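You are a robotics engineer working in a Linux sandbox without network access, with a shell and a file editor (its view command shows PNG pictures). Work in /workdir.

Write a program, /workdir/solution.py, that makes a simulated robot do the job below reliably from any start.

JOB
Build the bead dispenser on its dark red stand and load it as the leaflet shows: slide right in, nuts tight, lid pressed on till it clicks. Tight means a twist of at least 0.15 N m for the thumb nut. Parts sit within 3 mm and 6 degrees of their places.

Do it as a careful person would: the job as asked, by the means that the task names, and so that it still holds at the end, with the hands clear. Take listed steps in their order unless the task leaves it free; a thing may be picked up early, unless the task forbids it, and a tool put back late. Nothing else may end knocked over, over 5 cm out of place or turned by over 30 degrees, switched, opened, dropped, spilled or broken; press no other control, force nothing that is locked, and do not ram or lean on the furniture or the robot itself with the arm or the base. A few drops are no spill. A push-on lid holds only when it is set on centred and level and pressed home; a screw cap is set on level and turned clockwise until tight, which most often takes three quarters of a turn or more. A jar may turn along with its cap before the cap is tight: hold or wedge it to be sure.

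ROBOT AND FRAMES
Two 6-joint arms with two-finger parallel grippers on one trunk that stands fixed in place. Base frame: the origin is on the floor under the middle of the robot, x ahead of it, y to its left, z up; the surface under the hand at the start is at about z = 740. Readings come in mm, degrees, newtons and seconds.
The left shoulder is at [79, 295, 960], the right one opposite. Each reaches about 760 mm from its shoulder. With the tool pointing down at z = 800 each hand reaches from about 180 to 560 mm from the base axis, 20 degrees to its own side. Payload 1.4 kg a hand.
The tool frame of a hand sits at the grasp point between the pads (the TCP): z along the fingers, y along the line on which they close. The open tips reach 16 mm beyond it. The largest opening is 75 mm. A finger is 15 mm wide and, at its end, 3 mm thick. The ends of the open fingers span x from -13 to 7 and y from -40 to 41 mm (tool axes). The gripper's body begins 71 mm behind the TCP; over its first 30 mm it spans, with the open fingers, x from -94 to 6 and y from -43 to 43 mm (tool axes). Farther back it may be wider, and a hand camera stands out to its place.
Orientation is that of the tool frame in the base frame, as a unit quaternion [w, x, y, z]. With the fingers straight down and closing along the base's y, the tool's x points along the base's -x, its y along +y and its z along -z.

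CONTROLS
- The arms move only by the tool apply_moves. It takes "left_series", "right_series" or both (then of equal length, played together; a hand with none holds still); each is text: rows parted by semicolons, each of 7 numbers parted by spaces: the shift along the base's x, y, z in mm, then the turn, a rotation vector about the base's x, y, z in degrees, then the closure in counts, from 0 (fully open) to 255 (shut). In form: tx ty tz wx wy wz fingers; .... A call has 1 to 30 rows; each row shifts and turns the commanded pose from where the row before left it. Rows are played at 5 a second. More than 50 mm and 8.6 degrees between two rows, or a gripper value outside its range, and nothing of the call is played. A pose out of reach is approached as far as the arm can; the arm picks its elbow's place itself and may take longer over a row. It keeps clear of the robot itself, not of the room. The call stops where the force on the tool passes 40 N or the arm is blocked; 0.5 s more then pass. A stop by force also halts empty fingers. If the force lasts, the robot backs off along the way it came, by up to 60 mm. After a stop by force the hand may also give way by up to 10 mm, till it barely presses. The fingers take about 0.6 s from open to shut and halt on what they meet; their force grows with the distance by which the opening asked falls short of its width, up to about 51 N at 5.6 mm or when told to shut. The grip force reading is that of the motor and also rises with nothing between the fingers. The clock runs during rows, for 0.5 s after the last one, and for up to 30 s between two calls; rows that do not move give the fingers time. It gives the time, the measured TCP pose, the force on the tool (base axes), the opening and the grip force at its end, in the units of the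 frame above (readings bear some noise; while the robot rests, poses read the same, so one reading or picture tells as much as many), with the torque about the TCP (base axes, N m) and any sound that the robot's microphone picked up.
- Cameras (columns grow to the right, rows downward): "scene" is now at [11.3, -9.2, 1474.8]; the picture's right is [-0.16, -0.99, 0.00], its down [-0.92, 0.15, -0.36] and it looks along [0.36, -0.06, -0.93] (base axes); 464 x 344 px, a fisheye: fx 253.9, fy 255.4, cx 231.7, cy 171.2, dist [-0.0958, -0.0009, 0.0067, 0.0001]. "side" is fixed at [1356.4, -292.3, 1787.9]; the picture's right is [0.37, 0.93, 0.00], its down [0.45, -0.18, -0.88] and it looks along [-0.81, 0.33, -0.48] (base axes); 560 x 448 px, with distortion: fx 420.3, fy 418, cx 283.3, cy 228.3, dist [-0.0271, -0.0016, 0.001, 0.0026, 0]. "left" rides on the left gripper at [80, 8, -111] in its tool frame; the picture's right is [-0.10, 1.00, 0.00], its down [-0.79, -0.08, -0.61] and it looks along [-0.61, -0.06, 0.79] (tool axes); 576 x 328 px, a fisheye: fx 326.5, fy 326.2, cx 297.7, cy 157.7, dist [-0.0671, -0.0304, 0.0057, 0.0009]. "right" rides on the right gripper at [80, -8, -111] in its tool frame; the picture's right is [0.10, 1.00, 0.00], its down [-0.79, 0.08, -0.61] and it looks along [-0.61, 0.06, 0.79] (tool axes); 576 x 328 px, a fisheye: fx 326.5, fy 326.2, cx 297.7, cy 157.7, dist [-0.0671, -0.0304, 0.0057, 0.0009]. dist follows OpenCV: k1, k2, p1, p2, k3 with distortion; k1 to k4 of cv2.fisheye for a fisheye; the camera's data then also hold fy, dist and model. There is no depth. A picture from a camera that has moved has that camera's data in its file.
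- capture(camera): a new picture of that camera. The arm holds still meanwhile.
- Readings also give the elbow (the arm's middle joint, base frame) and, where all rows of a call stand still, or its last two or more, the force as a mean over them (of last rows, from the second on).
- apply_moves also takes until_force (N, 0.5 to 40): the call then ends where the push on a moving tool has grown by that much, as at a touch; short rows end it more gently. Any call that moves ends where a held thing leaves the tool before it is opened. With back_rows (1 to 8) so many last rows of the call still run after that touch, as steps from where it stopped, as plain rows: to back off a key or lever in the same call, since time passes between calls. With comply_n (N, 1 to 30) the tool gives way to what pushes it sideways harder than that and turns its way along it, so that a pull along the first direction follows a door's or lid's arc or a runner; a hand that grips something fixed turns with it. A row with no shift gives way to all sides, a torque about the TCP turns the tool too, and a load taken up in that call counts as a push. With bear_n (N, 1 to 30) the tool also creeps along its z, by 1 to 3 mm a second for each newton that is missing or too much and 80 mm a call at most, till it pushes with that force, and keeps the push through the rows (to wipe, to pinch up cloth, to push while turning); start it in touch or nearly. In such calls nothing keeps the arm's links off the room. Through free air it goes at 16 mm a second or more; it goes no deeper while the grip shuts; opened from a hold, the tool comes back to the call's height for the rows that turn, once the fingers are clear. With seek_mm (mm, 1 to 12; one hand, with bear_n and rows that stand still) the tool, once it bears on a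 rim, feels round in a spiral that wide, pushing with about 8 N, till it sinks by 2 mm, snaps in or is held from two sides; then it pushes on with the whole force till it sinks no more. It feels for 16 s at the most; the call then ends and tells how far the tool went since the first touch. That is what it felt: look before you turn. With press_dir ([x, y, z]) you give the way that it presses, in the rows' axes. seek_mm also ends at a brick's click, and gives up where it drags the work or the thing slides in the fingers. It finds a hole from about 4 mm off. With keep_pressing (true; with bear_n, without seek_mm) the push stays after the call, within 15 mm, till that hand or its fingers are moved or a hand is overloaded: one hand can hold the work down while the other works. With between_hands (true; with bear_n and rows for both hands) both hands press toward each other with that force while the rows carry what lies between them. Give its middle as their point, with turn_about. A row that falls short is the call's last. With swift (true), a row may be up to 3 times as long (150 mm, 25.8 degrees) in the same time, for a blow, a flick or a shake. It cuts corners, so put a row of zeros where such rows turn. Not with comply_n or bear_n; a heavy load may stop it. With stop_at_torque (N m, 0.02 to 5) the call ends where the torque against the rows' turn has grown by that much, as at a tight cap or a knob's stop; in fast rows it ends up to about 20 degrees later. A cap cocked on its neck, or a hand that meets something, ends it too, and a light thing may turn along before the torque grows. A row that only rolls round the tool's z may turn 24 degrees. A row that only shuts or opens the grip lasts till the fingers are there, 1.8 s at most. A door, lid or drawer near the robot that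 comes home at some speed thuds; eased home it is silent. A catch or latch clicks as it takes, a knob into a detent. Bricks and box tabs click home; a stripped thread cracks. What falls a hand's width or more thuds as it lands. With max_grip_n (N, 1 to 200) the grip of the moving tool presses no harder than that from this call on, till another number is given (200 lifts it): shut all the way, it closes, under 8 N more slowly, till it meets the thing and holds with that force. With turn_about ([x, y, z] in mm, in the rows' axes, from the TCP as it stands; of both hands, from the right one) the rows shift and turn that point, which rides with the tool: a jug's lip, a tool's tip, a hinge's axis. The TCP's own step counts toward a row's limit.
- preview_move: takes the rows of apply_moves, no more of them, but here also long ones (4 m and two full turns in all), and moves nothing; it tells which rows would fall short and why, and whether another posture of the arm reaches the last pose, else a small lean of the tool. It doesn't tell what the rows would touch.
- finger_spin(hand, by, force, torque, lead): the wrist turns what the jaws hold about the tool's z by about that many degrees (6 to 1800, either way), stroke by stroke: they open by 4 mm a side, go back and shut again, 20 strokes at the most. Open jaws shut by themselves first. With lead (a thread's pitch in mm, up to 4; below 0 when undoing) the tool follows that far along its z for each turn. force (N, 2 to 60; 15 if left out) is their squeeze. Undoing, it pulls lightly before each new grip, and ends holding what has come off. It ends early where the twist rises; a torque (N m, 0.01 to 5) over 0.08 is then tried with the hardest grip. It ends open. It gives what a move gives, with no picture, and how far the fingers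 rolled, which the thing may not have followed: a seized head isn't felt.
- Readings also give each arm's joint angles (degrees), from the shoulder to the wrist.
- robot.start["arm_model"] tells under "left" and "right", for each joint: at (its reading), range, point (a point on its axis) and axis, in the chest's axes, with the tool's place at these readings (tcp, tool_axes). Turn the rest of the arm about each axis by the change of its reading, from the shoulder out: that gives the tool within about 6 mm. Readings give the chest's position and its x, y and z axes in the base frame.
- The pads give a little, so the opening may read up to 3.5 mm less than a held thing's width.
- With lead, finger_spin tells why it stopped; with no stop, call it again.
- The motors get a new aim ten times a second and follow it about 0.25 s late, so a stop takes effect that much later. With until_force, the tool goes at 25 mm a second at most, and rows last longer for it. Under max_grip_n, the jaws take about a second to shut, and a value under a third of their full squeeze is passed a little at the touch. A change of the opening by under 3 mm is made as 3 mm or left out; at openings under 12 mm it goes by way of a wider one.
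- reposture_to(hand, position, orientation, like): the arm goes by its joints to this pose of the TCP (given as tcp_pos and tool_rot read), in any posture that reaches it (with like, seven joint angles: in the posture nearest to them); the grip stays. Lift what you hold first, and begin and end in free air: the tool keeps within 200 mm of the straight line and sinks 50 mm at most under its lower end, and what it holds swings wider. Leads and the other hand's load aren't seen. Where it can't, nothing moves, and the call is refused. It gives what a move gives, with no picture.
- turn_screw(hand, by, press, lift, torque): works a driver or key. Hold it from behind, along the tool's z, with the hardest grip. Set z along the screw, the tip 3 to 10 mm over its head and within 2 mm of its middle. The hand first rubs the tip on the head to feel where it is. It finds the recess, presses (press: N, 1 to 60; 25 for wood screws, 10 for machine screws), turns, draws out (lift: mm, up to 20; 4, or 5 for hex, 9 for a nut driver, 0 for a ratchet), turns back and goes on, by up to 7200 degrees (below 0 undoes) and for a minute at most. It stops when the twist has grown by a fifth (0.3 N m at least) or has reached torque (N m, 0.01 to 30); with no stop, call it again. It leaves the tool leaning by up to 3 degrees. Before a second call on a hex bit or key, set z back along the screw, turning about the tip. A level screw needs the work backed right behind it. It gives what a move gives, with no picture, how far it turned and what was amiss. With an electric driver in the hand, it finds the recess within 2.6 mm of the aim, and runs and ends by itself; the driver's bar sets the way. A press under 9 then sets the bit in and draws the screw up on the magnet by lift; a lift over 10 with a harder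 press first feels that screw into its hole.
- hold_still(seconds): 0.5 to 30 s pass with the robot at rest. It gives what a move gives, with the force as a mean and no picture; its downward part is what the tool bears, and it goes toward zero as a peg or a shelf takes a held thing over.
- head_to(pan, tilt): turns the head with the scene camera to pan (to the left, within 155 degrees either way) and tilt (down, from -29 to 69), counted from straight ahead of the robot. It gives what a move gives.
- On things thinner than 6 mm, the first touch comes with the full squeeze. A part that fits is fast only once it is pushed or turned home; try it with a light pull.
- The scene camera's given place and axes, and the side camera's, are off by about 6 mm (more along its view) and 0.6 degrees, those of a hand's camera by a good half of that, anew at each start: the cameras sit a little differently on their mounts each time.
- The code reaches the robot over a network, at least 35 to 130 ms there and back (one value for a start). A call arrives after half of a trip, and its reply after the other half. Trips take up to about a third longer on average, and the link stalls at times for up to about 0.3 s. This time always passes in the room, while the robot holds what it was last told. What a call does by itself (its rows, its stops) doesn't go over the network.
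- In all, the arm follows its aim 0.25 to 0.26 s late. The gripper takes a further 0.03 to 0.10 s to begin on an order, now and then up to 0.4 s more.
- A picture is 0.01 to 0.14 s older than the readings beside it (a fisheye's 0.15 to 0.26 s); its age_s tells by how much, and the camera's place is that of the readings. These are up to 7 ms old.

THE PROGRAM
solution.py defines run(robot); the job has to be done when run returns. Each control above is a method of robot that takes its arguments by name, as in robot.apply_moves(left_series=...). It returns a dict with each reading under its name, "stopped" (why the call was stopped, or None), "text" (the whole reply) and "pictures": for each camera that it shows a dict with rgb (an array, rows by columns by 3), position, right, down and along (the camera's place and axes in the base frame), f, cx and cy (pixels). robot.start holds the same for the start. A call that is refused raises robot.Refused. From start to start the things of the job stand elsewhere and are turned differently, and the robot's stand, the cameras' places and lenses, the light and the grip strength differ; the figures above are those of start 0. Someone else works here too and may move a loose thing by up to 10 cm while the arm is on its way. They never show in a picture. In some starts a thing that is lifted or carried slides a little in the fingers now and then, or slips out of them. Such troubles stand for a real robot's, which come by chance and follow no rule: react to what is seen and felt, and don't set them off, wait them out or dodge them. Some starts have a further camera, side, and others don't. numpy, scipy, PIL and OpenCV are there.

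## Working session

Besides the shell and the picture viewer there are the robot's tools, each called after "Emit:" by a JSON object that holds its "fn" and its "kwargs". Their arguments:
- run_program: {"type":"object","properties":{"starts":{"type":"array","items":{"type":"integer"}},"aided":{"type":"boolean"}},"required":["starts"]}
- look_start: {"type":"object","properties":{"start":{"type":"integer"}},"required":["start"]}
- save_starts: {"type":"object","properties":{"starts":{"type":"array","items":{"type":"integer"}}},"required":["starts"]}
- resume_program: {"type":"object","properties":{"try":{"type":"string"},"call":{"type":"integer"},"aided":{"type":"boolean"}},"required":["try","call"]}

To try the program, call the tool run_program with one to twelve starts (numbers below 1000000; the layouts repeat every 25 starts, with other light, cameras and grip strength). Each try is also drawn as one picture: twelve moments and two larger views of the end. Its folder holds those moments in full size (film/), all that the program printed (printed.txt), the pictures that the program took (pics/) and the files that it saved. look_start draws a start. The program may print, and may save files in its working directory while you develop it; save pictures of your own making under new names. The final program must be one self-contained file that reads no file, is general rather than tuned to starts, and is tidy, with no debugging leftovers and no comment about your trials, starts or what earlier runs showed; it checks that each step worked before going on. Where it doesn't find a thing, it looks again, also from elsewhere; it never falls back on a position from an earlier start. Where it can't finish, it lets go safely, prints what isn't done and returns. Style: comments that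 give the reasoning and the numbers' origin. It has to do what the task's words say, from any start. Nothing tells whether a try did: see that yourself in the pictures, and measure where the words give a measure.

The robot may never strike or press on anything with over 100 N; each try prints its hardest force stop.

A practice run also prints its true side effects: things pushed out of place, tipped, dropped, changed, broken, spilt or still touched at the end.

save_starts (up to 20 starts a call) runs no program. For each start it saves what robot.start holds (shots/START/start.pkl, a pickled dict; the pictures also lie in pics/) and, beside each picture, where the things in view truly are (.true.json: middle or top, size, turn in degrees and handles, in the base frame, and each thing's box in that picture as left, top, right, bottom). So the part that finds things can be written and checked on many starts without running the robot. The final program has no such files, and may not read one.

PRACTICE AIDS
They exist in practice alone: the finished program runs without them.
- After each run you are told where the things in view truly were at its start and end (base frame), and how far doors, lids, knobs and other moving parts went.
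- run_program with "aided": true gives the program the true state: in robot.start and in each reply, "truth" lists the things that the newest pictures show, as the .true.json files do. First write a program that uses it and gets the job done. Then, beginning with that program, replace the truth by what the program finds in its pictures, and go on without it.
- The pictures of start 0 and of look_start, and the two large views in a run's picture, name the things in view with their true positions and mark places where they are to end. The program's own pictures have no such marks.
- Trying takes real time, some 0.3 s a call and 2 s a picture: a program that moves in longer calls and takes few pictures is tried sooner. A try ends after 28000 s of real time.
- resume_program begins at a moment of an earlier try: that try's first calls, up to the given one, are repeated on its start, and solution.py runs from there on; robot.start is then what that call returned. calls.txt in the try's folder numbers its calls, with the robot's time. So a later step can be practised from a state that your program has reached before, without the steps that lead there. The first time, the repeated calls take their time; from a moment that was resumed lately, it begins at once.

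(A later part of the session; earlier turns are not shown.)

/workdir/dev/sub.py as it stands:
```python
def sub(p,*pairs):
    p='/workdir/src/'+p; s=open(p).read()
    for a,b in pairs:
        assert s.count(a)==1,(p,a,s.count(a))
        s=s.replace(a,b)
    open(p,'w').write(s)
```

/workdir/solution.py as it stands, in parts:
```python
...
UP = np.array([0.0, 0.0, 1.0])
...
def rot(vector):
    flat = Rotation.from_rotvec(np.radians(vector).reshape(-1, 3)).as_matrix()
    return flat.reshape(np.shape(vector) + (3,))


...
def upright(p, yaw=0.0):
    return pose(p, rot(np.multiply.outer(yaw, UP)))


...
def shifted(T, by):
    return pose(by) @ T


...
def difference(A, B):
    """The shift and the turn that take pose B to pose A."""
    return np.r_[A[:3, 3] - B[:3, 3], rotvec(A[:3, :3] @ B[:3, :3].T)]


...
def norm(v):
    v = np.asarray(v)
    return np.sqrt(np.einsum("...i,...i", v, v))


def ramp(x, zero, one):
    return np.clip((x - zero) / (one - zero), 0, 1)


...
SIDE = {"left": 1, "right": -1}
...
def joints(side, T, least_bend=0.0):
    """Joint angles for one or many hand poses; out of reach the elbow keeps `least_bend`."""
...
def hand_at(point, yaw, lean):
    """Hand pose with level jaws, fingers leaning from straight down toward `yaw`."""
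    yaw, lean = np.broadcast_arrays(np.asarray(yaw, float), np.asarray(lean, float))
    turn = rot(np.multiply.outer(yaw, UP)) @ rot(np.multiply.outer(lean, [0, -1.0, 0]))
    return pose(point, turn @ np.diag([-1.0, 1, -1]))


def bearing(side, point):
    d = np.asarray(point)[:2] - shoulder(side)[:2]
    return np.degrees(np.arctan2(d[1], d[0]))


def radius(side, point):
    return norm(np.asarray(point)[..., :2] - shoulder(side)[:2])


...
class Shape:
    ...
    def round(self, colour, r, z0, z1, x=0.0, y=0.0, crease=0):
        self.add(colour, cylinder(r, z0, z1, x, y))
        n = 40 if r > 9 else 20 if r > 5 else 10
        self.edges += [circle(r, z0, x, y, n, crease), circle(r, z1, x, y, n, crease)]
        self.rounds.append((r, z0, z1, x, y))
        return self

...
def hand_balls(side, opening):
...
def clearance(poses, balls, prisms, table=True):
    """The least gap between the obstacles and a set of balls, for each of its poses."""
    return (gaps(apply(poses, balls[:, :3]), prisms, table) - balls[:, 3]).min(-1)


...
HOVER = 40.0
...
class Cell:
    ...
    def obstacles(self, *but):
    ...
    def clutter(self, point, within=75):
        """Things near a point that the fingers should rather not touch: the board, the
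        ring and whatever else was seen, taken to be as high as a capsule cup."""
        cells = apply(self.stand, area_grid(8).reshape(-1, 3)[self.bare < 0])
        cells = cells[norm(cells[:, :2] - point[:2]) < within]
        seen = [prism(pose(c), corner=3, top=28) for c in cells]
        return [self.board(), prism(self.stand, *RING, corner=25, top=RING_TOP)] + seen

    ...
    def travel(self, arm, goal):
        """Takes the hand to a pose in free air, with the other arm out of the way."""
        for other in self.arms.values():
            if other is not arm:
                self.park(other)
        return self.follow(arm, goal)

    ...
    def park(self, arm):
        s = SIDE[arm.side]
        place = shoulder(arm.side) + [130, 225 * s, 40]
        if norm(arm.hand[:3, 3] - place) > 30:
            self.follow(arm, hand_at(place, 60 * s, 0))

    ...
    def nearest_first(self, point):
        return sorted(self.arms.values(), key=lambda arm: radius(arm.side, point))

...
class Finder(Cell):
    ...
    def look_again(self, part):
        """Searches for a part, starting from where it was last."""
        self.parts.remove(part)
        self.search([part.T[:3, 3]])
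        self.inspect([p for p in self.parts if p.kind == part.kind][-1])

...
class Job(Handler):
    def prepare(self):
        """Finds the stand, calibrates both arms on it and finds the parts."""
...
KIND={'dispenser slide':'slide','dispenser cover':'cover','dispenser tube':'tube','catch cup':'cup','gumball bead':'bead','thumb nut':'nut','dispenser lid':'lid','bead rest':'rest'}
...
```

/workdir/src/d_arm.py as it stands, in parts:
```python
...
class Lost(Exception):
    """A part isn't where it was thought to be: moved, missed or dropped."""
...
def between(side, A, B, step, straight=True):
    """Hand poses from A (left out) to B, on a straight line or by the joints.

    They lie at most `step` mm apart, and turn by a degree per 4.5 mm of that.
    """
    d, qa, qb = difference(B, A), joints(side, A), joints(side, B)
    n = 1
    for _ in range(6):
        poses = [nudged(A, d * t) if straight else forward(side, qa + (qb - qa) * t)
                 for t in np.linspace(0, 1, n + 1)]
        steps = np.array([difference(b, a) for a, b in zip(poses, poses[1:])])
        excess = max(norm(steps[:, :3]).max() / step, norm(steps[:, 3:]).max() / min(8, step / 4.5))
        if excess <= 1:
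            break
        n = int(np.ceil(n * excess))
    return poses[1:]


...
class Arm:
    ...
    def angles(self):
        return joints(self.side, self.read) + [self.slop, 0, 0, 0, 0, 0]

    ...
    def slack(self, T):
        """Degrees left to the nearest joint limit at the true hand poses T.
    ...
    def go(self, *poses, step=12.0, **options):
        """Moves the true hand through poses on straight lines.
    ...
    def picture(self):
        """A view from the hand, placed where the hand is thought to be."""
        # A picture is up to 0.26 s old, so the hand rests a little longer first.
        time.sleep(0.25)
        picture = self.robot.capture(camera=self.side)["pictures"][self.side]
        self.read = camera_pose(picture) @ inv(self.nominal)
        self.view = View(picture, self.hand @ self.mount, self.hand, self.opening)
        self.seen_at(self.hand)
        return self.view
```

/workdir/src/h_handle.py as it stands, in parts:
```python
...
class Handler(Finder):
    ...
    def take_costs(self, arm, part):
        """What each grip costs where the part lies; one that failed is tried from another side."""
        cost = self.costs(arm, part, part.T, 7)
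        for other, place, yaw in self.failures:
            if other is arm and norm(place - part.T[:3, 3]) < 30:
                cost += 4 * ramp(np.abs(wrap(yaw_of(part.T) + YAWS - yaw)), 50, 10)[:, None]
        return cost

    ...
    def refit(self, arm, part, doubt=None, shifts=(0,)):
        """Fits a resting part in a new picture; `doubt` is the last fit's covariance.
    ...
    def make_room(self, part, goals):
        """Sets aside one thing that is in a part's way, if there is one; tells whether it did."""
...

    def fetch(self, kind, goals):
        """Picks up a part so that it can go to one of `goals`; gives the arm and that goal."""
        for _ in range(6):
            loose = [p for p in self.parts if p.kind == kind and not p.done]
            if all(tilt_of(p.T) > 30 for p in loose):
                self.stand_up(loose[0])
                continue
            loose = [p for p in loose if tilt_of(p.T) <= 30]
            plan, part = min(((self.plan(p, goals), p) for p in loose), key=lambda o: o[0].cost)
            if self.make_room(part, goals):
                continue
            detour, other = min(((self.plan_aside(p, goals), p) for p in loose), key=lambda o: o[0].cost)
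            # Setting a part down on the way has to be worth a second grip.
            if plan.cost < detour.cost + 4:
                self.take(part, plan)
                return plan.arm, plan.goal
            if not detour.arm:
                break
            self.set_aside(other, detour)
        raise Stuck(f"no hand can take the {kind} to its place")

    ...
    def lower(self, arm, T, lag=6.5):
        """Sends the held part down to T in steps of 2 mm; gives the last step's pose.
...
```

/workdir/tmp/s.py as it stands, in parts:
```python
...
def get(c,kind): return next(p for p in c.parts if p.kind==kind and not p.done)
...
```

```bash
cd /workdir/dev; cat > /tmp/e.py <<'EOF'
from sub import sub
sub('d_arm.py',
('''    They lie at most `step` mm apart, and turn by a degree per 4.5 mm of that.
    """''','''    They lie at most `step` mm apart, and turn by a degree per 4.5 mm of that. The
    elbow, which races as it straightens, bends by a degree per 3 mm at most.
    """'''),
('''        excess = max(norm(steps[:, :3]).max() / step, norm(steps[:, 3:]).max() / min(8, step / 4.5))
''','''        bends = np.abs(np.diff(joints(side, np.array(poses))[:, 2]))
        excess = max(norm(steps[:, :3]).max() / step, norm(steps[:, 3:]).max() / min(8, step / 4.5),
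                     3 * bends.max() / step)
'''),
('''        # A picture is up to 0.26 s old, so the hand rests a little longer first.
        time.sleep(0.25)
''','''        # A picture is up to 0.26 s old, so the hand rests a little longer first.
        # A stretched arm goes on swinging for another second.
        time.sleep(0.25 + float(ramp(self.angles()[2], 70, 55)))
'''))
sub('h_handle.py',
('''    def fetch(self, kind, goals):
        """Picks up a part so that it can go to one of `goals`; gives the arm and that goal."""
        for _ in range(6):
''','''    def too_far(self, part):
        """Whether a part lies so far out that a grip is doubtful, or has failed."""
        arm = self.nearest_first(part.T[:3, 3])[0]
        failed = any(norm(place - part.T[:3, 3]) < 30 for _, place, _ in self.failures)
        return radius(arm.side, part.T[:3, 3]) > 660 and (failed or self.take_costs(arm, part).min() > 10)

    def draw_in(self, part):
        """Drags a part 70 mm nearer with the shut fingertips on or in its top.

        In a grip the camera is under the hand, which limits the lean. Rolled to
        the side it lets the hand lean more and reach about 40 mm farther.
        """
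        arm, prisms = self.nearest_first(part.T[:3, 3])[0], self.obstacles(part)
        yaw = bearing(arm.side, part.T[:3, 3])

        def tips(above, lean, roll):
            x, y, *_, top = part.prisms()[-1]
            return hand_at([x, y, top + above], yaw, lean) @ upright([0, 0, -7], roll)

        balls = hand_balls(arm.side, 0)
        body = balls[balls[:, 2] < -35]
        way = max(itertools.product((50, 55, 60), (60, -60)),
                  key=lambda w: min(2 * arm.slack(tips(0, *w)), clearance(tips(0, *w), body, prisms)))
        print("DRAW", part.kind, arm.side, way, arm.slack(tips(0, *way)), clearance(tips(0, *way), body, prisms))  # DEV
        arm.closure = 255
        for above in (HOVER, 15):
            if not self.travel(arm, tips(above, *way)) or self.refit(arm, part, None, (-9, 0, 9)) is None:
                raise Lost(part, "it isn't where it was, or out of reach")
        # Of the ways toward the shoulder the straightest one with room is taken.
        pulls = [-70 * rot((yaw + turn) * UP)[:, 0] for turn in (0, 25, -25, 50, -50)]
        around = prisms + self.clutter(part.T[:3, 3], 170)
        pull = max(pulls, key=lambda p: min(10, clearance(shifted(part.T, p), part.balls(), around, False)))
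        low = self.lower(arm, tips(-11, *way))
        arm.go(shifted(low, pull), step=6)
        print("  dragged", pull, difference(arm.hand, shifted(low, pull)), arm.reply[arm.side + "_force"])  # DEV
        arm.bias[:] = 0
        arm.go(shifted(arm.hand, HOVER * UP))
        part.T = shifted(part.T, pull)
        self.look_again(part)

    def fetch(self, kind, goals):
        """Picks up a part so that it can go to one of `goals`; gives the arm and that goal."""
        for tries in range(7):
'''),
('''            if self.make_room(part, goals):
                continue
''','''            # Dragging would topple the tube and send a bead rolling.
            if tries < 2 and kind not in ("tube", "bead") and self.too_far(part):
                self.draw_in(part)
                continue
            if self.make_room(part, goals):
                continue
'''))
EOF
PYTHONPATH=. python3 /tmp/e.py; cd ..
cat > dev/farlid.py <<'EOF'

def _farlid(robot):
    job=Job(robot); job.prepare()
    def tru(kind):
        robot.capture(camera='scene'); r=robot.hold_still(seconds=.5)
        return [(t['centre'],t['tilt']) for t in r['truth'] if KIND.get(t['name'])==kind]
    for kind in ('lid','cup','cover','nut','slide'):
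        for n in range(2):
            part=max((p for p in job.parts if p.kind==kind),key=lambda p:min(radius(s,p.T[:3,3]) for s in SIDE))
            r=min(radius(s,part.T[:3,3]) for s in SIDE)
            if r<540: break
            for a in job.arms.values(): job.park(a)
            print('STEP',kind,round(r),job.too_far(part),tru(kind))
            try:
                job.draw_in(part)
                for a in job.arms.values(): job.park(a)
                print('AFTER',tru(kind)); break
            except Lost as e:
                print('Lost',e); job.look_again(e.part)
_run=_farlid
EOF
./build.sh dev; cat dev/farlid.py >> solution.py
```

```text
2393 solution.py
```

Emit:
{"fn": "run_program", "kwargs": {"starts": [24,9,2], "aided": true}}

```text
start 24: the program ran to its end; ended at 227 s after 98 calls; force stops 0; side effects: none; picture: runs/041_start24/film.png
truly, at the start (base frame, mm): dispenser slide middle [286.0, 190.0, 759.0], turned 77.0 degrees; dispenser cover middle [360.0, 413.0, 750.0], turned 151.0 degrees; dispenser tube middle [466.0, -64.0, 781.0], turned 10.0 degrees; catch cup middle [650.0, 232.0, 749.0], turned 76.0 degrees; gumball bead middle [590.0, 42.0, 762.0], turned 134.0 degrees; gumball bead middle [569.0, -29.0, 750.0], turned 56.0 degrees; gumball bead middle [704.0, -53.0, 750.0], turned -42.0 degrees; thumb nut middle [409.0, 296.0, 747.0], turned -132.0 degrees; thumb nut middle [550.0, 291.0, 747.0], turned -171.0 degrees; dispenser lid middle [735.0, -90.0, 746.0], turned 53.0 degrees; finished sample tray middle [540.0, 526.0, 782.0], turned 135.0 degrees; bead rest middle [606.0, 23.0, 747.0], turned -46.0 degrees
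truly, at the end (base frame, mm): dispenser slide middle [286.0, 190.0, 759.0], turned 77.0 degrees; dispenser cover middle [360.0, 413.0, 750.0], turned 151.0 degrees; dispenser tube middle [466.0, -64.0, 781.0], turned 10.0 degrees; catch cup middle [650.0, 232.0, 749.0], turned 76.0 degrees; gumball bead middle [590.0, 42.0, 762.0], turned 134.0 degrees; gumball bead middle [569.0, -29.0, 750.0], turned 56.0 degrees; gumball bead middle [704.0, -53.0, 750.0], turned -42.0 degrees; thumb nut middle [409.0, 296.0, 747.0], turned -132.0 degrees; thumb nut middle [550.0, 291.0, 747.0], turned -171.0 degrees; dispenser lid middle [733.0, -91.0, 746.0], turned 52.0 degrees; finished sample tray middle [540.0, 526.0, 782.0], turned 135.0 degrees; bead rest middle [606.0, 23.0, 747.0], turned -46.0 degrees; dispenser leaflet middle [806.0, 284.0, 873.0], turned -45.0 degrees; ring cushion middle [598.0, 682.0, 759.0], turned 138.0 degrees

start 9: the program ran to its end; ended at 178 s after 89 calls; force stops 0; side effects: none; picture: runs/041_start9/film.png
truly, at the start (base frame, mm): dispenser slide middle [623.0, -14.0, 759.0], turned -27.0 degrees; dispenser cover middle [741.0, -208.0, 750.0], turned 107.0 degrees; dispenser tube middle [395.0, -518.0, 781.0], turned 140.0 degrees; catch cup middle [238.0, -474.0, 749.0], turned -43.0 degrees; gumball bead middle [345.0, -313.0, 750.0], turned -81.0 degrees; gumball bead middle [371.0, -387.0, 762.0], turned 147.0 degrees; gumball bead middle [355.0, -431.0, 764.0], turned -133.0 degrees; thumb nut middle [440.0, -93.0, 747.0], turned 97.0 degrees; thumb nut middle [579.0, -206.0, 747.0], turned -157.0 degrees; dispenser lid middle [490.0, -439.0, 746.0], turned 141.0 degrees; bead rest middle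 [388.0, -394.0, 747.0], turned -133.0 degrees; capsule cup middle [286.0, -605.0, 754.0], turned -135.0 degrees; capsule cup middle [203.0, -624.0, 754.0], turned -135.0 degrees; capsule cup middle [258.0, -682.0, 754.0], turned -135.0 degrees; dispenser leaflet middle [632.0, -580.0, 873.0], turned -137.0 degrees; puffy flower charm middle [184.0, -728.0, 746.0], turned -105.0 degrees
truly, at the end (base frame, mm): dispenser slide middle [623.0, -14.0, 759.0], turned -26.0 degrees; dispenser cover middle [683.0, -191.0, 750.0], turned 106.0 degrees; dispenser tube middle [395.0, -518.0, 781.0], turned 140.0 degrees; catch cup middle [238.0, -474.0, 749.0], turned -43.0 degrees; gumball bead middle [345.0, -313.0, 750.0], turned -81.0 degrees; gumball bead middle [371.0, -387.0, 762.0], turned 147.0 degrees; gumball bead middle [355.0, -431.0, 764.0], turned -133.0 degrees; thumb nut middle [440.0, -93.0, 747.0], turned 97.0 degrees; thumb nut middle [579.0, -206.0, 747.0], turned -157.0 degrees; dispenser lid middle [490.0, -439.0, 746.0], turned 141.0 degrees; capsule cup middle [203.0, -624.0, 754.0], turned -135.0 degrees; capsule cup middle [286.0, -605.0, 754.0], turned -135.0 degrees; capsule cup middle [258.0, -682.0, 754.0], turned -135.0 degrees; puffy flower charm middle [184.0, -728.0, 746.0], turned -105.0 degrees; bead rest middle [388.0, -394.0, 747.0], turned -133.0 degrees; puffy heart charm middle [145.0, -781.0, 746.0], turned -130.0 degrees

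start 2: the program ran to its end; ended at 259 s after 128 calls; force stops 0; side effects: gumball bead on the floor; picture: runs/041_start2/film.png
truly, at the start (base frame, mm): dispenser slide middle [445.0, 218.0, 759.0], turned 172.0 degrees; dispenser cover middle [643.0, 270.0, 750.0], turned -59.0 degrees; dispenser tube middle [526.0, -206.0, 781.0], turned 151.0 degrees; catch cup middle [576.0, -349.0, 749.0], turned 116.0 degrees; gumball bead middle [418.0, -58.0, 762.0], turned -36.0 degrees; gumball bead middle [382.0, -129.0, 750.0], turned 36.0 degrees; gumball bead middle [472.0, -279.0, 750.0], turned 12.0 degrees; thumb nut middle [493.0, 161.0, 747.0], turned 75.0 degrees; thumb nut middle [682.0, 97.0, 747.0], turned -153.0 degrees; dispenser lid middle [636.0, -162.0, 746.0], turned 64.0 degrees; bead rest middle [425.0, -131.0, 747.0], turned -76.0 degrees; capsule cup middle [585.0, -498.0, 754.0], turned -90.0 degrees
truly, at the end (base frame, mm): dispenser slide middle [445.0, 218.0, 759.0], turned 172.0 degrees; dispenser cover middle [574.0, 274.0, 750.0], turned -60.0 degrees; dispenser tube middle [481.0, -209.0, 757.0], turned -78.0 degrees; catch cup middle [576.0, -349.0, 749.0], turned 116.0 degrees; gumball bead middle [418.0, -58.0, 762.0], turned -36.0 degrees; gumball bead middle [382.0, -129.0, 750.0], turned 36.0 degrees; thumb nut middle [493.0, 161.0, 747.0], turned 75.0 degrees; thumb nut middle [674.0, 96.0, 749.0], turned -146.0 degrees; dispenser lid middle [636.0, -161.0, 746.0], turned 66.0 degrees
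```

```bash
cd /workdir; for r in runs/041_*; do echo == $r; grep -v -E "cand|mount|     low" $r/out.txt | cut -c1-200 ; done; grep "     low" runs/041_start24/out.txt | head -30
```

```text
== runs/041_start2
stand 0.8396812890323939 (array([601.26,  -9.46, 741.19]), np.float64(-88.95302348413189)) #4
STEP lid 592 False [([636.0, -162.0, 746.0], 0)] #42
DRAW lid right (50, -60) 23.471314041732256 -7.347698802686185 #42
  refit 0.88 0.88 75 [ 1.36 -3.17  1.31 -0.06 -0.07  0.  ] #44
  refit 0.81 0.81 66 [-0.29  1.28  0.08 -0.06 -0.04 -0.  ] #46
  dragged [-53.92 -44.64  -0.  ] [-5.02  0.38 -2.65 -0.46  1.34 -0.18] [3.1, 1.4, -2.6] #58
AFTER [([636.0, -161.0, 746.0], 0)] #66
STEP cover 575 False [([643.0, 270.0, 750.0], 0)] #68
DRAW cover left (50, 60) 24.907688060737012 41.48119486964072 #68
  refit 0.68 0.68 106 [ 0.78 -4.66 -0.32  0.05 -0.38  1.52] #70
  refit 0.67 0.67 95 [ 0.16 -1.24 -0.15  0.   -0.1   0.08] #72
  dragged [-69.98   1.58  -0.  ] [ 3.59  0.14  5.83  0.15 -1.27 -0.36] [3.6, -0.9, -0.3] #87
AFTER [([574.0, 274.0, 750.0], 0)] #95
STEP nut 645 False [([493.0, 161.0, 747.0], 0), ([682.0, 97.0, 747.0], 0)] #97
DRAW nut left (55, -60) 17.91250483443743 25.429691920171173 #97
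  refit 0.67 0.67 109 [ 2.67  0.58  2.58  0.05  0.09 -0.  ] #99
  refit 0.68 0.68 113 [-1.21  0.37  0.54  0.02  0.1   0.  ] #101
  dragged [-66.87  20.7   -0.  ] [-4.57 -1.7  -3.08 -0.03  1.36  0.02] [4.1, -1.1, -2.6] #114
  INSPECT [668.09 108.41 749.24] 52 [np.float64(0.72), np.float64(0.64), np.float64(0.71)] #125
  INSPECT [669.17 107.77 748.35] 52 [np.float64(0.73), np.float64(0.64), np.float64(0.72)] #125
AFTER [([493.0, 161.0, 747.0], 0), ([674.0, 96.0, 749.0], 52)] #128
cpu 34.737066131 #128
== runs/041_start24
stand 0.8385456044459716 (array([518.79, 202.79, 747.5 ]), np.float64(-44.87446481641834)) #4
STEP lid 707 True [([735.0, -90.0, 746.0], 0)] #42
DRAW lid right (60, -60) 13.1823139169533 24.116582737025773 #42
  refit 0.88 0.88 71 [  1.74 -10.22  -0.94  -0.32  -0.06   0.  ] #45
  refit 0.88 0.88 70 [-0.41  0.03 -1.47 -0.28 -0.05 -0.  ] #47
  dragged [-66.83 -20.82  -0.  ] [-3.25 -3.69 -3.65 -0.6   0.74  0.1 ] [4.6, 3.0, -2.9] #59
AFTER [([733.0, -91.0, 746.0], 0)] #67
STEP cup 601 False [([650.0, 232.0, 749.0], 0)] #69
DRAW cup left (50, 60) 24.12710870454652 -16.7363605116741 #69
  refit 0.89 0.89 85 [ 2.    0.14  3.06  0.01 -0.2   0.  ] #72
LAG [-4.61  0.91 -9.7   0.58  1.27 -0.13] None #73
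LAG [-4.1  -0.93 -9.69  0.32  1.16 -0.32] None #75
LAG [ -4.65   1.58 -11.55   0.05   1.73  -0.  ] None #77
Lost cup: it isn't where it was, or out of reach #78
STEP cup 601 False [([650.0, 232.0, 749.0], 0)] #85
DRAW cup left (50, 60) 24.153703314220554 -15.962615404791748 #85
  refit 0.89 0.89 85 [ 2.04 -1.8   2.75  0.01 -0.17  0.  ] #88
LAG [ -4.47  -0.29 -10.23   0.32   1.55  -0.22] None #89
LAG [-4.13 -0.67 -9.77  0.39  1.06 -0.11] None #91
LAG [ -5.29   2.05 -11.97   0.4    1.89   0.04] None #93
Lost cup: it isn't where it was, or out of reach #94
cpu 19.287376374 #98
== runs/041_start9
stand 0.8219407745104123 (array([ 560.22, -300.91,  742.19]), np.float64(-135.39665734562814)) #4
STEP cover 694 True [([741.0, -208.0, 750.0], 0)] #37
DRAW cover right (50, 60) 10.38384852660416 16.190972881107278 #37
  refit 0.75 0.75 107 [ 1.01 -0.51  3.93  0.04 -0.41  0.05] #40
  refit 0.72 0.72 109 [ 0.11 -0.93  0.1  -0.01 -0.1  -0.06] #42
  dragged [-66.79  20.95  -0.  ] [ 6.9  -1.87  7.2   0.31 -2.05 -0.06] [7.5, 0.9, -0.5] #56
AFTER [([683.0, -191.0, 750.0], 0)] #64
STEP slide 639 False [([623.0, -14.0, 759.0], 0)] #66
DRAW slide right (60, -60) 18.569678149869105 45.80752615079159 #66
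  refit 0.87 0.87 108 [ 1.91 -3.08  1.08  0.21 -0.15  0.42] #69
  refit 0.84 0.84 96 [-0.47  1.33 -0.13  0.16 -0.15  0.29] #71
  dragged [-62.6  -31.32  -0.  ] [-1.62 -1.25 -4.06 -0.49  0.6  -0.13] [4.2, 0.5, -2.9] #81
AFTER [([623.0, -14.0, 759.0], 0)] #89
cpu 20.516164255 #89
     low 26.8 [-0.43  1.38  1.19  0.15 -0.04  0.1 ] [2.2, 1.7, 0.3] #48
     low 24.9 [-1.05  1.02  0.71 -0.02 -0.18  0.25] [-0.2, 0.6, 0.6] #49
     low 23.0 [ 0.17  0.61  1.32  0.02 -0.34  0.14] [2.1, 1.4, 0.3] #50
     low 21.1 [-0.41  0.3   0.95  0.05 -0.15  0.11] [2.5, 1.2, 0.6] #51
     low 19.2 [ 0.69  0.27  1.26 -0.03 -0.21  0.06] [-5.9, -3.2, 3.0] #52
     low 17.3 [ 0.06 -0.22  1.69 -0.02 -0.21  0.06] [0.5, -0.1, 2.5] #53
     low 15.3 [ 0.43 -0.16  1.12 -0.18  0.02  0.02] [-6.0, -1.6, 2.0] #54
     low 13.4 [ 0.79 -0.36  2.13 -0.07 -0.08 -0.02] [-2.6, -0.6, 2.4] #55
     low 11.5 [ 1.35  0.41  3.72  0.02 -0.34  0.12] [-5.9, -1.9, 3.0] #56
     low 9.6 [ 1.44  0.35  5.43  0.13 -0.44  0.07] [0.3, -0.6, 2.9] #57
     low 7.7 [ 1.51  0.56  7.05  0.28 -1.03 -0.05] [-6.2, -2.1, 3.7] #58
```

```bash
cd /workdir; ls; wc -l src/*; cat src/h_handle.py
```

```text
__pycache__
build.sh
dev
pics
runs
shots
solution.py
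src
start0
tmp
   167 src/a_geom.py
   220 src/b_shapes.py
   252 src/c_vision.py
   211 src/d_arm.py
   127 src/e_plan.py
   261 src/f_cell.py
   266 src/g_find.py
   408 src/h_handle.py
   421 src/i_job.py
  2333 total


# ---------------------------------------------------------- picking and placing

Plan = collections.namedtuple("Plan", "cost arm yaw lean goal", defaults=(np.inf, None, 0, 0, None))

# Squeeze in N: gentle on the thin cup and the beads, else all that the fingers
# have, since the slide hangs 56 mm off its knob and the lid has to be pressed.
SQUEEZE = {"cup": 25, "bead": 25}
# The tilts at which a toppled part may be let go. A nut tips upright from under 40 degrees
# and onto its side from under 118, as follows from its radii and its centre of mass.
LANDINGS = {"tube": (0, 85), "nut": (0, 12, 24, 75, 90, 105)}


def landing(kind, grasp, balls):
    """The most upright pose in which a held part meets the level z = 0 before the hand does, or None."""
    hand, points = inv(grasp), np.vstack(SHAPES[kind].edges)[:, :3]
    for tilt, way in itertools.product(LANDINGS[kind], (1, -1)):
        T = pose(R=rot(way * tilt * hand[:3, 1]))
        T = shifted(T, -apply(T, points)[:, 2].min() * UP)
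        if (apply(T @ hand, balls[:, :3])[:, 2] - balls[:, 3])[balls[:, 2] < -35].min() > 2:
            return T
    return None


def cheapest(take, put, turns):
    """Least cost, and the indices of turn, yaw and lean, of one grip that serves
    two places, where the part is turned by one of `turns` steps of YAWS."""
    total = np.array([take + np.roll(put, -turn, 0) for turn in turns])
    return total.min(), *np.unravel_index(total.argmin(), total.shape)


class Handler(Finder):

    def __init__(self, robot):
        super().__init__(robot)
        self.failures = []      # arm, place and hand yaw of each grip that went wrong

    def costs(self, arm, part, T, spare):
        """The costs of the grips on a part at T; the camera should see it past all else."""
        prisms = self.obstacles(part)
        hands = grip_pose(part.kind, T, YAWS[:, None], LEANS)
        sight = apply(hands, np.outer(np.linspace(0.3, 0.8, 6), arm.mount[:3, 3]))
        hidden = ramp(gaps(sight, prisms, table=False).min(-1), 15, 0)
        # From 30 degrees of lean on, the tube's foot is below the picture. Leaning back by
        # over 25, the gripper's body all but scrapes the ground, so that is a last resort.
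        awkward = 10 * hidden + 3 * (part.kind == "tube") * ramp(LEANS, 30, 50) + 15 * (LEANS < -25)
        return grip_costs(arm, part.kind, T, prisms, self.clutter(T[:3, 3]), spare) + awkward

    def take_costs(self, arm, part):
        """What each grip costs where the part lies; one that failed is tried from another side."""
        cost = self.costs(arm, part, part.T, 7)
        for other, place, yaw in self.failures:
            if other is arm and norm(place - part.T[:3, 3]) < 30:
                cost += 4 * ramp(np.abs(wrap(yaw_of(part.T) + YAWS - yaw)), 50, 10)[:, None]
        return cost

    def plan(self, part, goals):
        """The cheapest way to take a part to one of the poses `goals` in one grip."""
        best = Plan()
        for arm in self.arms.values():
            take = self.take_costs(arm, part)
            for goal in goals if np.isfinite(take).any() else ():
                put = self.costs(arm, part, goal, 4)
                cost, k, i, j = cheapest(take, put, range(len(YAWS)) if part.kind in ROUND else [0])
                plan = Plan(cost, arm, YAWS[i], LEANS[j], goal @ upright([0, 0, 0], YAWS[k]))
                if part.kind == "bead":
                    # A ball may be picked up with one lean and let go with another.
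                    (i, j), (k, m) = (np.unravel_index(c.argmin(), c.shape) for c in (take, put))
                    first = grip_pose("bead", np.eye(4), YAWS[i], LEANS[j])
                    last = grip_pose("bead", goal, YAWS[k], LEANS[m])
                    turn = twist(np.r_[0, 0, 0, difference(last, first)[3:]], apply(goal, BEAD * UP))
                    plan = Plan(take.min() + put.min(), arm, YAWS[i], LEANS[j], turn @ pose(goal[:3, 3]))
                best = min(best, plan, key=lambda p: p.cost)
        return best

    def free_spots(self, part, shunned=()):
        """Roomy places for a part's grip point on bare table, well away from the points `shunned`."""
        grid = area_grid(8)
        points = apply(self.stand, grid.reshape(-1, 3))
        uncluttered = np.uint8(self.bare >= 0).reshape(grid.shape[:2])
        room = 8 * cv2.distanceTransform(uncluttered, cv2.DIST_L2, 3).ravel()
        room = np.minimum(room, gaps(points + UP, self.obstacles(part), table=False))
        # The bench's front edge is 360 mm from the stand; nothing is put within 100 mm of it.
        room[(self.bare <= 0) | (grid[..., 1].ravel() < -260) | (points[:, 0] < 200)] = 0
        for point in shunned:
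            room[norm(points - point) < 190] = 0
        merit = np.minimum(room, 90) - 0.15 * np.abs(points[:, 1]) - 0.15 * np.abs(points[:, 0] - 380)
        merit[room < 35] = -np.inf
        for _ in range(10):
            if np.isfinite(merit.max()):
                yield points[merit.argmax()]
                merit[norm(points - points[merit.argmax()]) < 70] = -np.inf

    def plan_aside(self, part, goals, shunned=()):
        """The way to a free spot on the table from which one of `goals` can be reached."""
        best, prisms, steps = Plan(), self.obstacles(part), np.arange(len(YAWS))
        takes = {arm: self.take_costs(arm, part) for arm in self.arms.values()}
        puts = {arm: np.min([self.costs(arm, part, goal, 4) for goal in goals], 0) for arm in takes}
        for spot in self.free_spots(part, shunned):
            poses = upright(spot, YAWS) @ pose([-GRIPS[part.kind][0], 0, 0])
            here = {arm: grip_costs(arm, part.kind, poses[0], prisms) for arm in takes}
            onward = np.min([[cheapest(puts[arm], here[arm], [k])[0] for k in steps] for arm in here], 0)
            if part.kind in ROUND:
                onward[:] = onward.min()
            room = clearance(poses, part.balls(), prisms + self.clutter(spot, 170), table=False)
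            onward += np.where(room > 10, 2 * ramp(room, 40, 10), np.inf)
            for arm, k in itertools.product(here, steps):
                cost, _, i, j = cheapest(takes[arm], here[arm], [k])
                plan = Plan(cost + onward[k], arm, YAWS[i], LEANS[j], poses[k])
                best = min(best, plan, key=lambda p: p.cost)
        return best

    # ------------------------------------------------------------------ picking

    def refit(self, arm, part, doubt=None, shifts=(0,)):
        """Fits a resting part in a new picture; `doubt` is the last fit's covariance.

        The stand isn't used here. That way the pictures taken on the way down
        share one frame, and together they tell how far off the part is.
        """
        view, others = arm.picture(), self.others(part)
        turn = 0.01 if part.kind in ROUND else 5
        if doubt is None:
            flat = tilt_of(part.T) < 4 and part.T[2, 3] < TABLE + 15
            height = 4 if part.kind == "bead" else 2
            doubt = np.diag(np.square([5, 5, height, 0.4, 0.4, turn] if flat else [5, 5, 4, 4, 4, 5]))
        doubt = doubt + np.diag(np.square([0.4, 0.4, 0.3, 0.1, 0.1, turn / 50]))
        fit = view.fit_around(part.shape, part.T, doubt, shifts, others, 8 if len(shifts) > 1 else 5.5)
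        like = likeness(view, part.kind, fit, others)[0]
        print("  refit", round(fit.score, 2), round(like, 2), fit.count, difference(fit.T, part.T))  # DEV
        # The search is good to a few mm. There, a clear outline or the right colours
        # will do, as glare may spoil either; farther off it takes both.
        signs = like > 0.25, fit.score > 0.5, norm(difference(fit.T, part.T)[:3]) < 10
        if sum(signs) < 2 or fit.score < 0.35 or fit.count < 10:
            return None
        part.T = fit.T
        return fit.cov

    def take(self, part, plan):
        """Grips a resting part, lifts it and measures how it sits in the hand."""
        arm, (x, width, _) = plan.arm, GRIPS[part.kind]
        print("TAKE", part.kind, arm.side, round(plan.cost, 1), plan.lean, plan.yaw, part.T[:3, 3])  # DEV

        def grip(above):
            return shifted(grip_pose(part.kind, levelled(part.kind, part.T), plan.yaw, plan.lean), above * UP)

        def missed(why):
            self.failures.append((arm, part.T[:3, 3], yaw_of(part.T) + plan.yaw))
            arm.jaws(width + 14)
            arm.go(way_up(arm, arm.hand, grip(HOVER)[2, 3])[-1])
            arm.resync(1)
            return Lost(part, why)

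        arm.closure = closure_for(width + 14)
        for _ in range(3):
            if not self.travel(arm, grip(HOVER)):
                raise missed("the hand can't get there")
            before = part.T
            doubt = self.refit(arm, part, None, (-9, 0, 9))
            if doubt is None:
                raise missed("it isn't where it was")
            if norm(difference(part.T, before)[:3]) < 6:
                break
        for above in (15, 0):
            stopped = arm.go(grip(above))
            if not above and not stopped:
                arm.settle(grip(0), 0.8, tries=3)
            if stopped or norm(difference(arm.hand, grip(above))[:3]) > (9 if above else 4):
                raise missed("the hand can't get down to it")
            nearer = self.refit(arm, part, doubt)
            doubt = doubt if nearer is None else nearer
        arm.settle(grip(0), 1.2, tries=2)
        arm.jaws(0, max_grip_n=SQUEEZE.get(part.kind, 200))
        print("  closed", arm.opening, difference(arm.hand, grip(0))[:3])  # DEV
        # The pads give, so the opening reads up to 3.5 mm short.
        if not -4.5 < arm.opening - width < 2:
            raise missed("the fingers didn't close on it")
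        grasp = inv(arm.hand) @ part.T
        arm.held, arm.grasp = part, shifted(grasp, [0, -apply(grasp, [x, 0, 0])[1], 0])
        arm.go(shifted(arm.hand, HOVER * UP))
        self.check_grasp(arm, self.look(arm))

    def check_grasp(self, arm, view):
        """Fits the held part in the picture and updates its pose in the hand.

        The fingers hide its flanks, so its size tells little about its distance;
        that stays as it was measured on the table, unless it has slid.
        """
        part, centre = arm.held, view.hand[:3, 3]
        others, along = self.others(part), (centre - view.T[:3, 3]) / norm(centre - view.T[:3, 3])
        if view.hidden(part.shape, part.T, others):
            print("   HIDDEN")  # DEV
            return
        tilt, turn = (0.01 if part.kind == "bead" else 1.5), (0.01 if part.kind in ROUND else 2)
        doubt = np.diag(np.square([1.5, 1.5, 1.5, tilt, tilt, turn]))
        doubt[:3, :3] -= (1.5 ** 2 - 0.15 ** 2) * np.outer(along, along)
        fit = view.fit(part.shape, part.T, doubt, others, 5.5, centre)
        if fit.score < 0.4:
            doubt = [3, 3, 3, 3 * tilt, 3 * tilt, 2 * turn]
            wide = view.fit_around(part.shape, part.T, doubt, (-8, -4, 0, 4, 8), others, 8, centre)
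            print("   WIDE", round(fit.score, 2), round(wide.score, 2), difference(wide.T, part.T))  # DEV
            fit = wide if wide.score > fit.score + 0.15 else fit
        print("   held", round(fit.score, 2), fit.count, difference(fit.T, part.T), "anchor", round(view.anchor.score, 2), view.anchor.count)  # DEV
        if fit.score > 0.3 and fit.count >= 15:
            part.T, arm.grasp = fit.T, inv(view.hand) @ fit.T

    def in_the_way(self, part, goals):
        """The loose parts that lie in a part's place, or that make it much harder to get it there."""
        cost, goal = self.plan(part, goals).cost, goals[0][:3, 3]
        for other in [p for p in self.parts if p is not part and not p.done and p.kind != "rest"]:
            gap = norm(other.T[:2, 3] - goal[:2]) - (GRIPS[part.kind][1] + GRIPS[other.kind][1]) / 2
            if gap < 6 and other.T[2, 3] > goal[2] - 10:
                yield other
            elif cost > 10 and min(gap, norm(other.T[:3, 3] - part.T[:3, 3])) < 130:
                self.parts.remove(other)
                easier = self.plan(part, goals).cost < cost - 5
                self.parts.append(other)
                if easier:
                    yield other

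    def make_room(self, part, goals):
        """Sets aside one thing that is in a part's way, if there is one; tells whether it did."""
        for other in self.in_the_way(part, goals):
            plan = self.plan_aside(other, [self.on_stand(0, 0, TUBE_TOP)], [part.T[:3, 3], goals[0][:3, 3]])
            print("ROOM", other.kind, plan.cost)  # DEV
            if plan.cost < 40 and tilt_of(other.T) <= 30:
                self.set_aside(other, plan)
                return True
        return False

    def too_far(self, part):
        """Whether a part lies so far out that a grip is doubtful, or has failed."""
        arm = self.nearest_first(part.T[:3, 3])[0]
        failed = any(norm(place - part.T[:3, 3]) < 30 for _, place, _ in self.failures)
        return radius(arm.side, part.T[:3, 3]) > 660 and (failed or self.take_costs(arm, part).min() > 10)

    def draw_in(self, part):
        """Drags a part 70 mm nearer with the shut fingertips on or in its top.

        In a grip the camera is under the hand, which limits the lean. Rolled to
        the side it lets the hand lean more and reach about 40 mm farther.
        """
        arm, prisms = self.nearest_first(part.T[:3, 3])[0], self.obstacles(part)
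        yaw = bearing(arm.side, part.T[:3, 3])

        def tips(above, lean, roll):
            x, y, *_, top = part.prisms()[-1]
            return hand_at([x, y, top + above], yaw, lean) @ upright([0, 0, -7], roll)

        balls = hand_balls(arm.side, 0)
        body = balls[balls[:, 2] < -35]
        way = max(itertools.product((50, 55, 60), (60, -60)),
                  key=lambda w: min(2 * arm.slack(tips(0, *w)), clearance(tips(0, *w), body, prisms)))
        print("DRAW", part.kind, arm.side, way, arm.slack(tips(0, *way)), clearance(tips(0, *way), body, prisms))  # DEV
        arm.closure = 255
        for above in (HOVER, 15):
            if not self.travel(arm, tips(above, *way)) or self.refit(arm, part, None, (-9, 0, 9)) is None:
                raise Lost(part, "it isn't where it was, or out of reach")
        # Of the ways toward the shoulder the straightest one with room is taken.
        pulls = [-70 * rot((yaw + turn) * UP)[:, 0] for turn in (0, 25, -25, 50, -50)]
        around = prisms + self.clutter(part.T[:3, 3], 170)
        pull = max(pulls, key=lambda p: min(10, clearance(shifted(part.T, p), part.balls(), around, False)))
        low = self.lower(arm, tips(-11, *way))
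        arm.go(shifted(low, pull), step=6)
        print("  dragged", pull, difference(arm.hand, shifted(low, pull)), arm.reply[arm.side + "_force"])  # DEV
        arm.bias[:] = 0
        arm.go(shifted(arm.hand, HOVER * UP))
        part.T = shifted(part.T, pull)
        self.look_again(part)

    def fetch(self, kind, goals):
        """Picks up a part so that it can go to one of `goals`; gives the arm and that goal."""
        for tries in range(7):
            loose = [p for p in self.parts if p.kind == kind and not p.done]
            if all(tilt_of(p.T) > 30 for p in loose):
                self.stand_up(loose[0])
                continue
            loose = [p for p in loose if tilt_of(p.T) <= 30]
            plan, part = min(((self.plan(p, goals), p) for p in loose), key=lambda o: o[0].cost)
            # Dragging would topple the tube and send a bead rolling.
            if tries < 2 and kind not in ("tube", "bead") and self.too_far(part):
                self.draw_in(part)
                continue
            if self.make_room(part, goals):
                continue
            detour, other = min(((self.plan_aside(p, goals), p) for p in loose), key=lambda o: o[0].cost)
            # Setting a part down on the way has to be worth a second grip.
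            if plan.cost < detour.cost + 4:
                self.take(part, plan)
                return plan.arm, plan.goal
            if not detour.arm:
                break
            self.set_aside(other, detour)
        raise Stuck(f"no hand can take the {kind} to its place")

    # ------------------------------------------------------------------ placing

    def carry(self, arm, T, step=6.0, **options):
        """Moves the held part straight to T; gives how far from there it got."""
        arm.go(T @ inv(arm.grasp), step=step, **options)
        return difference(arm.hand @ arm.grasp, T)

    def lower(self, arm, T, lag=6.5):
        """Sends the held part down to T in steps of 2 mm; gives the last step's pose.

        It ends at a click, at a push of 24 N, or where the part stays `lag` mm
        behind: friction accounts for 2 mm of that, and each further mm is a push
        of 0.7 N with the arm stretched out and of 2 N with it bent. The push would
        drive a leaning hand outward and tip it, so each step steers it back.
        """
        arm.bias[2], top = 0, difference(arm.hand @ arm.grasp, T)[2]
        for above in np.linspace(top, 0, 2 + int(abs(top) / 2))[1:]:
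            error = self.carry(arm, shifted(T, above * UP))
            print("     low", round(above, 1), error, arm.reply[arm.side + "_force"])  # DEV
            if error[2] > lag or "snap" in arm.reply["text"] or arm.reply[arm.side + "_force"][2] > 24:
                break
            arm.bias = np.clip(arm.bias - error * [0.6, 0.6, 0, 0.4, 0.4, 0.4], -lag, lag)
        return shifted(T, above * UP)

    def let_go(self, arm):
        """Stops pushing, opens and rises clear of the part.

        It opens by 4 mm a side, but by 10 on top of the tube, where there is room.
        """
        arm.play(between(arm.side, arm.aim, arm.read, 12))
        part = arm.unhand()
        arm.jaws(GRIPS[part.kind][1] + (20 if part.kind in ("tube", "lid") else 8))
        arm.go(way_up(arm, arm.hand, arm.hand[2, 3] + HOVER)[-1])

    def set_down(self, arm, T):
        for _ in range(3):
            if self.travel(arm, shifted(T, HOVER * UP) @ inv(arm.grasp)):
                break
            self.bare[norm(apply(self.stand, area_grid(8).reshape(-1, 3)) - T[:3, 3]) < 50] = -1
            T = self.spot_for(arm)
        self.check_grasp(arm, self.look(arm))
        # A descending hand stops 1 to 2 mm short, and the table's height is known to 2 mm.
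        self.carry(arm, shifted(T, -3 * UP))
        part = arm.held
        self.let_go(arm)
        part.T = upright([*part.T[:2, 3], TABLE], yaw_of(part.T) if part.kind not in ROUND else 0)

    def spot_for(self, arm):
        """The free spot and turn at which the hand can best set down what it holds."""
        kind, balls, options = arm.held.kind, self.balls(arm), []
        rest = landing(kind, arm.grasp, balls) if kind in LANDINGS else pose([-GRIPS[kind][0], 0, 0])
        if rest is None:
            rest = pose(GRIPS[kind][1] / 2 * UP, arm.held.T[:3, :3])
        for spot in self.free_spots(arm.held):
            poses = upright(spot, YAWS) @ rest
            hands = poses @ inv(arm.grasp)
            room = np.minimum(clearance(hands, balls, self.obstacles(), table=False), 3 * arm.slack(hands))
            options.append((room.max(), poses[room.argmax()]))
        if not options:
            raise Stuck("there is no free spot on the table")
        return max(options, key=lambda option: option[0])[1]

    def put_back(self, arm):
        """Sets the held part down on the table, and gives it."""
        part = arm.held
        arm.go(way_up(arm, arm.hand, arm.hand[2, 3] + HOVER)[-1])
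        self.set_down(arm, self.spot_for(arm))
        return part

    def stand_up(self, part):
        """Takes a part that has toppled, and swings the hand until it is upright.

        If one swing isn't enough, it is laid on its side nearer by for the next.
        """
        leans, plan = np.arange(-180, 180, 5), Plan()
        grasps = inv(grip_pose(part.kind, part.T, 0, leans)) @ part.T
        rests = [landing(part.kind, grasp, hand_balls("left", GRIPS[part.kind][1] + 20)) for grasp in grasps]
        # The nearer to upright the part ends, and the less the hand leans then, the better.
        ends = [np.inf if T is None else tilt_of(T) / 3 + (180 - tilt_of(T @ inv(grasp))) / 7
                for T, grasp in zip(rests, grasps)]
        prisms, clutter = self.obstacles(part), self.clutter(part.T[:3, 3])
        for arm in self.arms.values():
            cost = ends + grip_costs(arm, part.kind, part.T, prisms, clutter, 7, leans)
            i, j = np.unravel_index(cost.argmin(), cost.shape)
            plan = min(plan, Plan(cost[i, j], arm, YAWS[i], leans[j]), key=lambda p: p.cost)
        if not plan.arm:
            raise Stuck(f"the {part.kind} has toppled where no hand can take it")
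        self.take(part, plan)
        self.look_again(self.put_back(plan.arm))

    def set_aside(self, part, plan):
        print("ASIDE", plan.goal[:3, 3])  # DEV
        self.take(part, plan)
        self.set_down(plan.arm, plan.goal)

    def bring(self, arm, T):
        """Takes the held part to 10 mm above T, and anchors the arm on the way."""
        self.sight(arm, shifted(T, 10 * UP) @ inv(arm.grasp))
        self.check_grasp(arm, arm.view)
        self.follow(arm, shifted(T, 10 * UP) @ inv(arm.grasp))
        self.check_grasp(arm, self.look(arm))

    def line_up(self, arm, T, lever=0.0):
        """Holds the part at T, as truly as the pictures can tell."""
        for _ in range(3):
            arm.go(T @ inv(arm.grasp))
            arm.settle(T @ inv(arm.grasp), 0.6, lever, 4)
            self.check_grasp(arm, self.look(arm))
            error = difference(arm.held.T, T)
            print("  line", error, self.true_error(arm.held))  # DEV
            if norm(error[:2]) + lever * np.radians(abs(error[5])) < 1 and abs(error[2]) < 2:
                return
```

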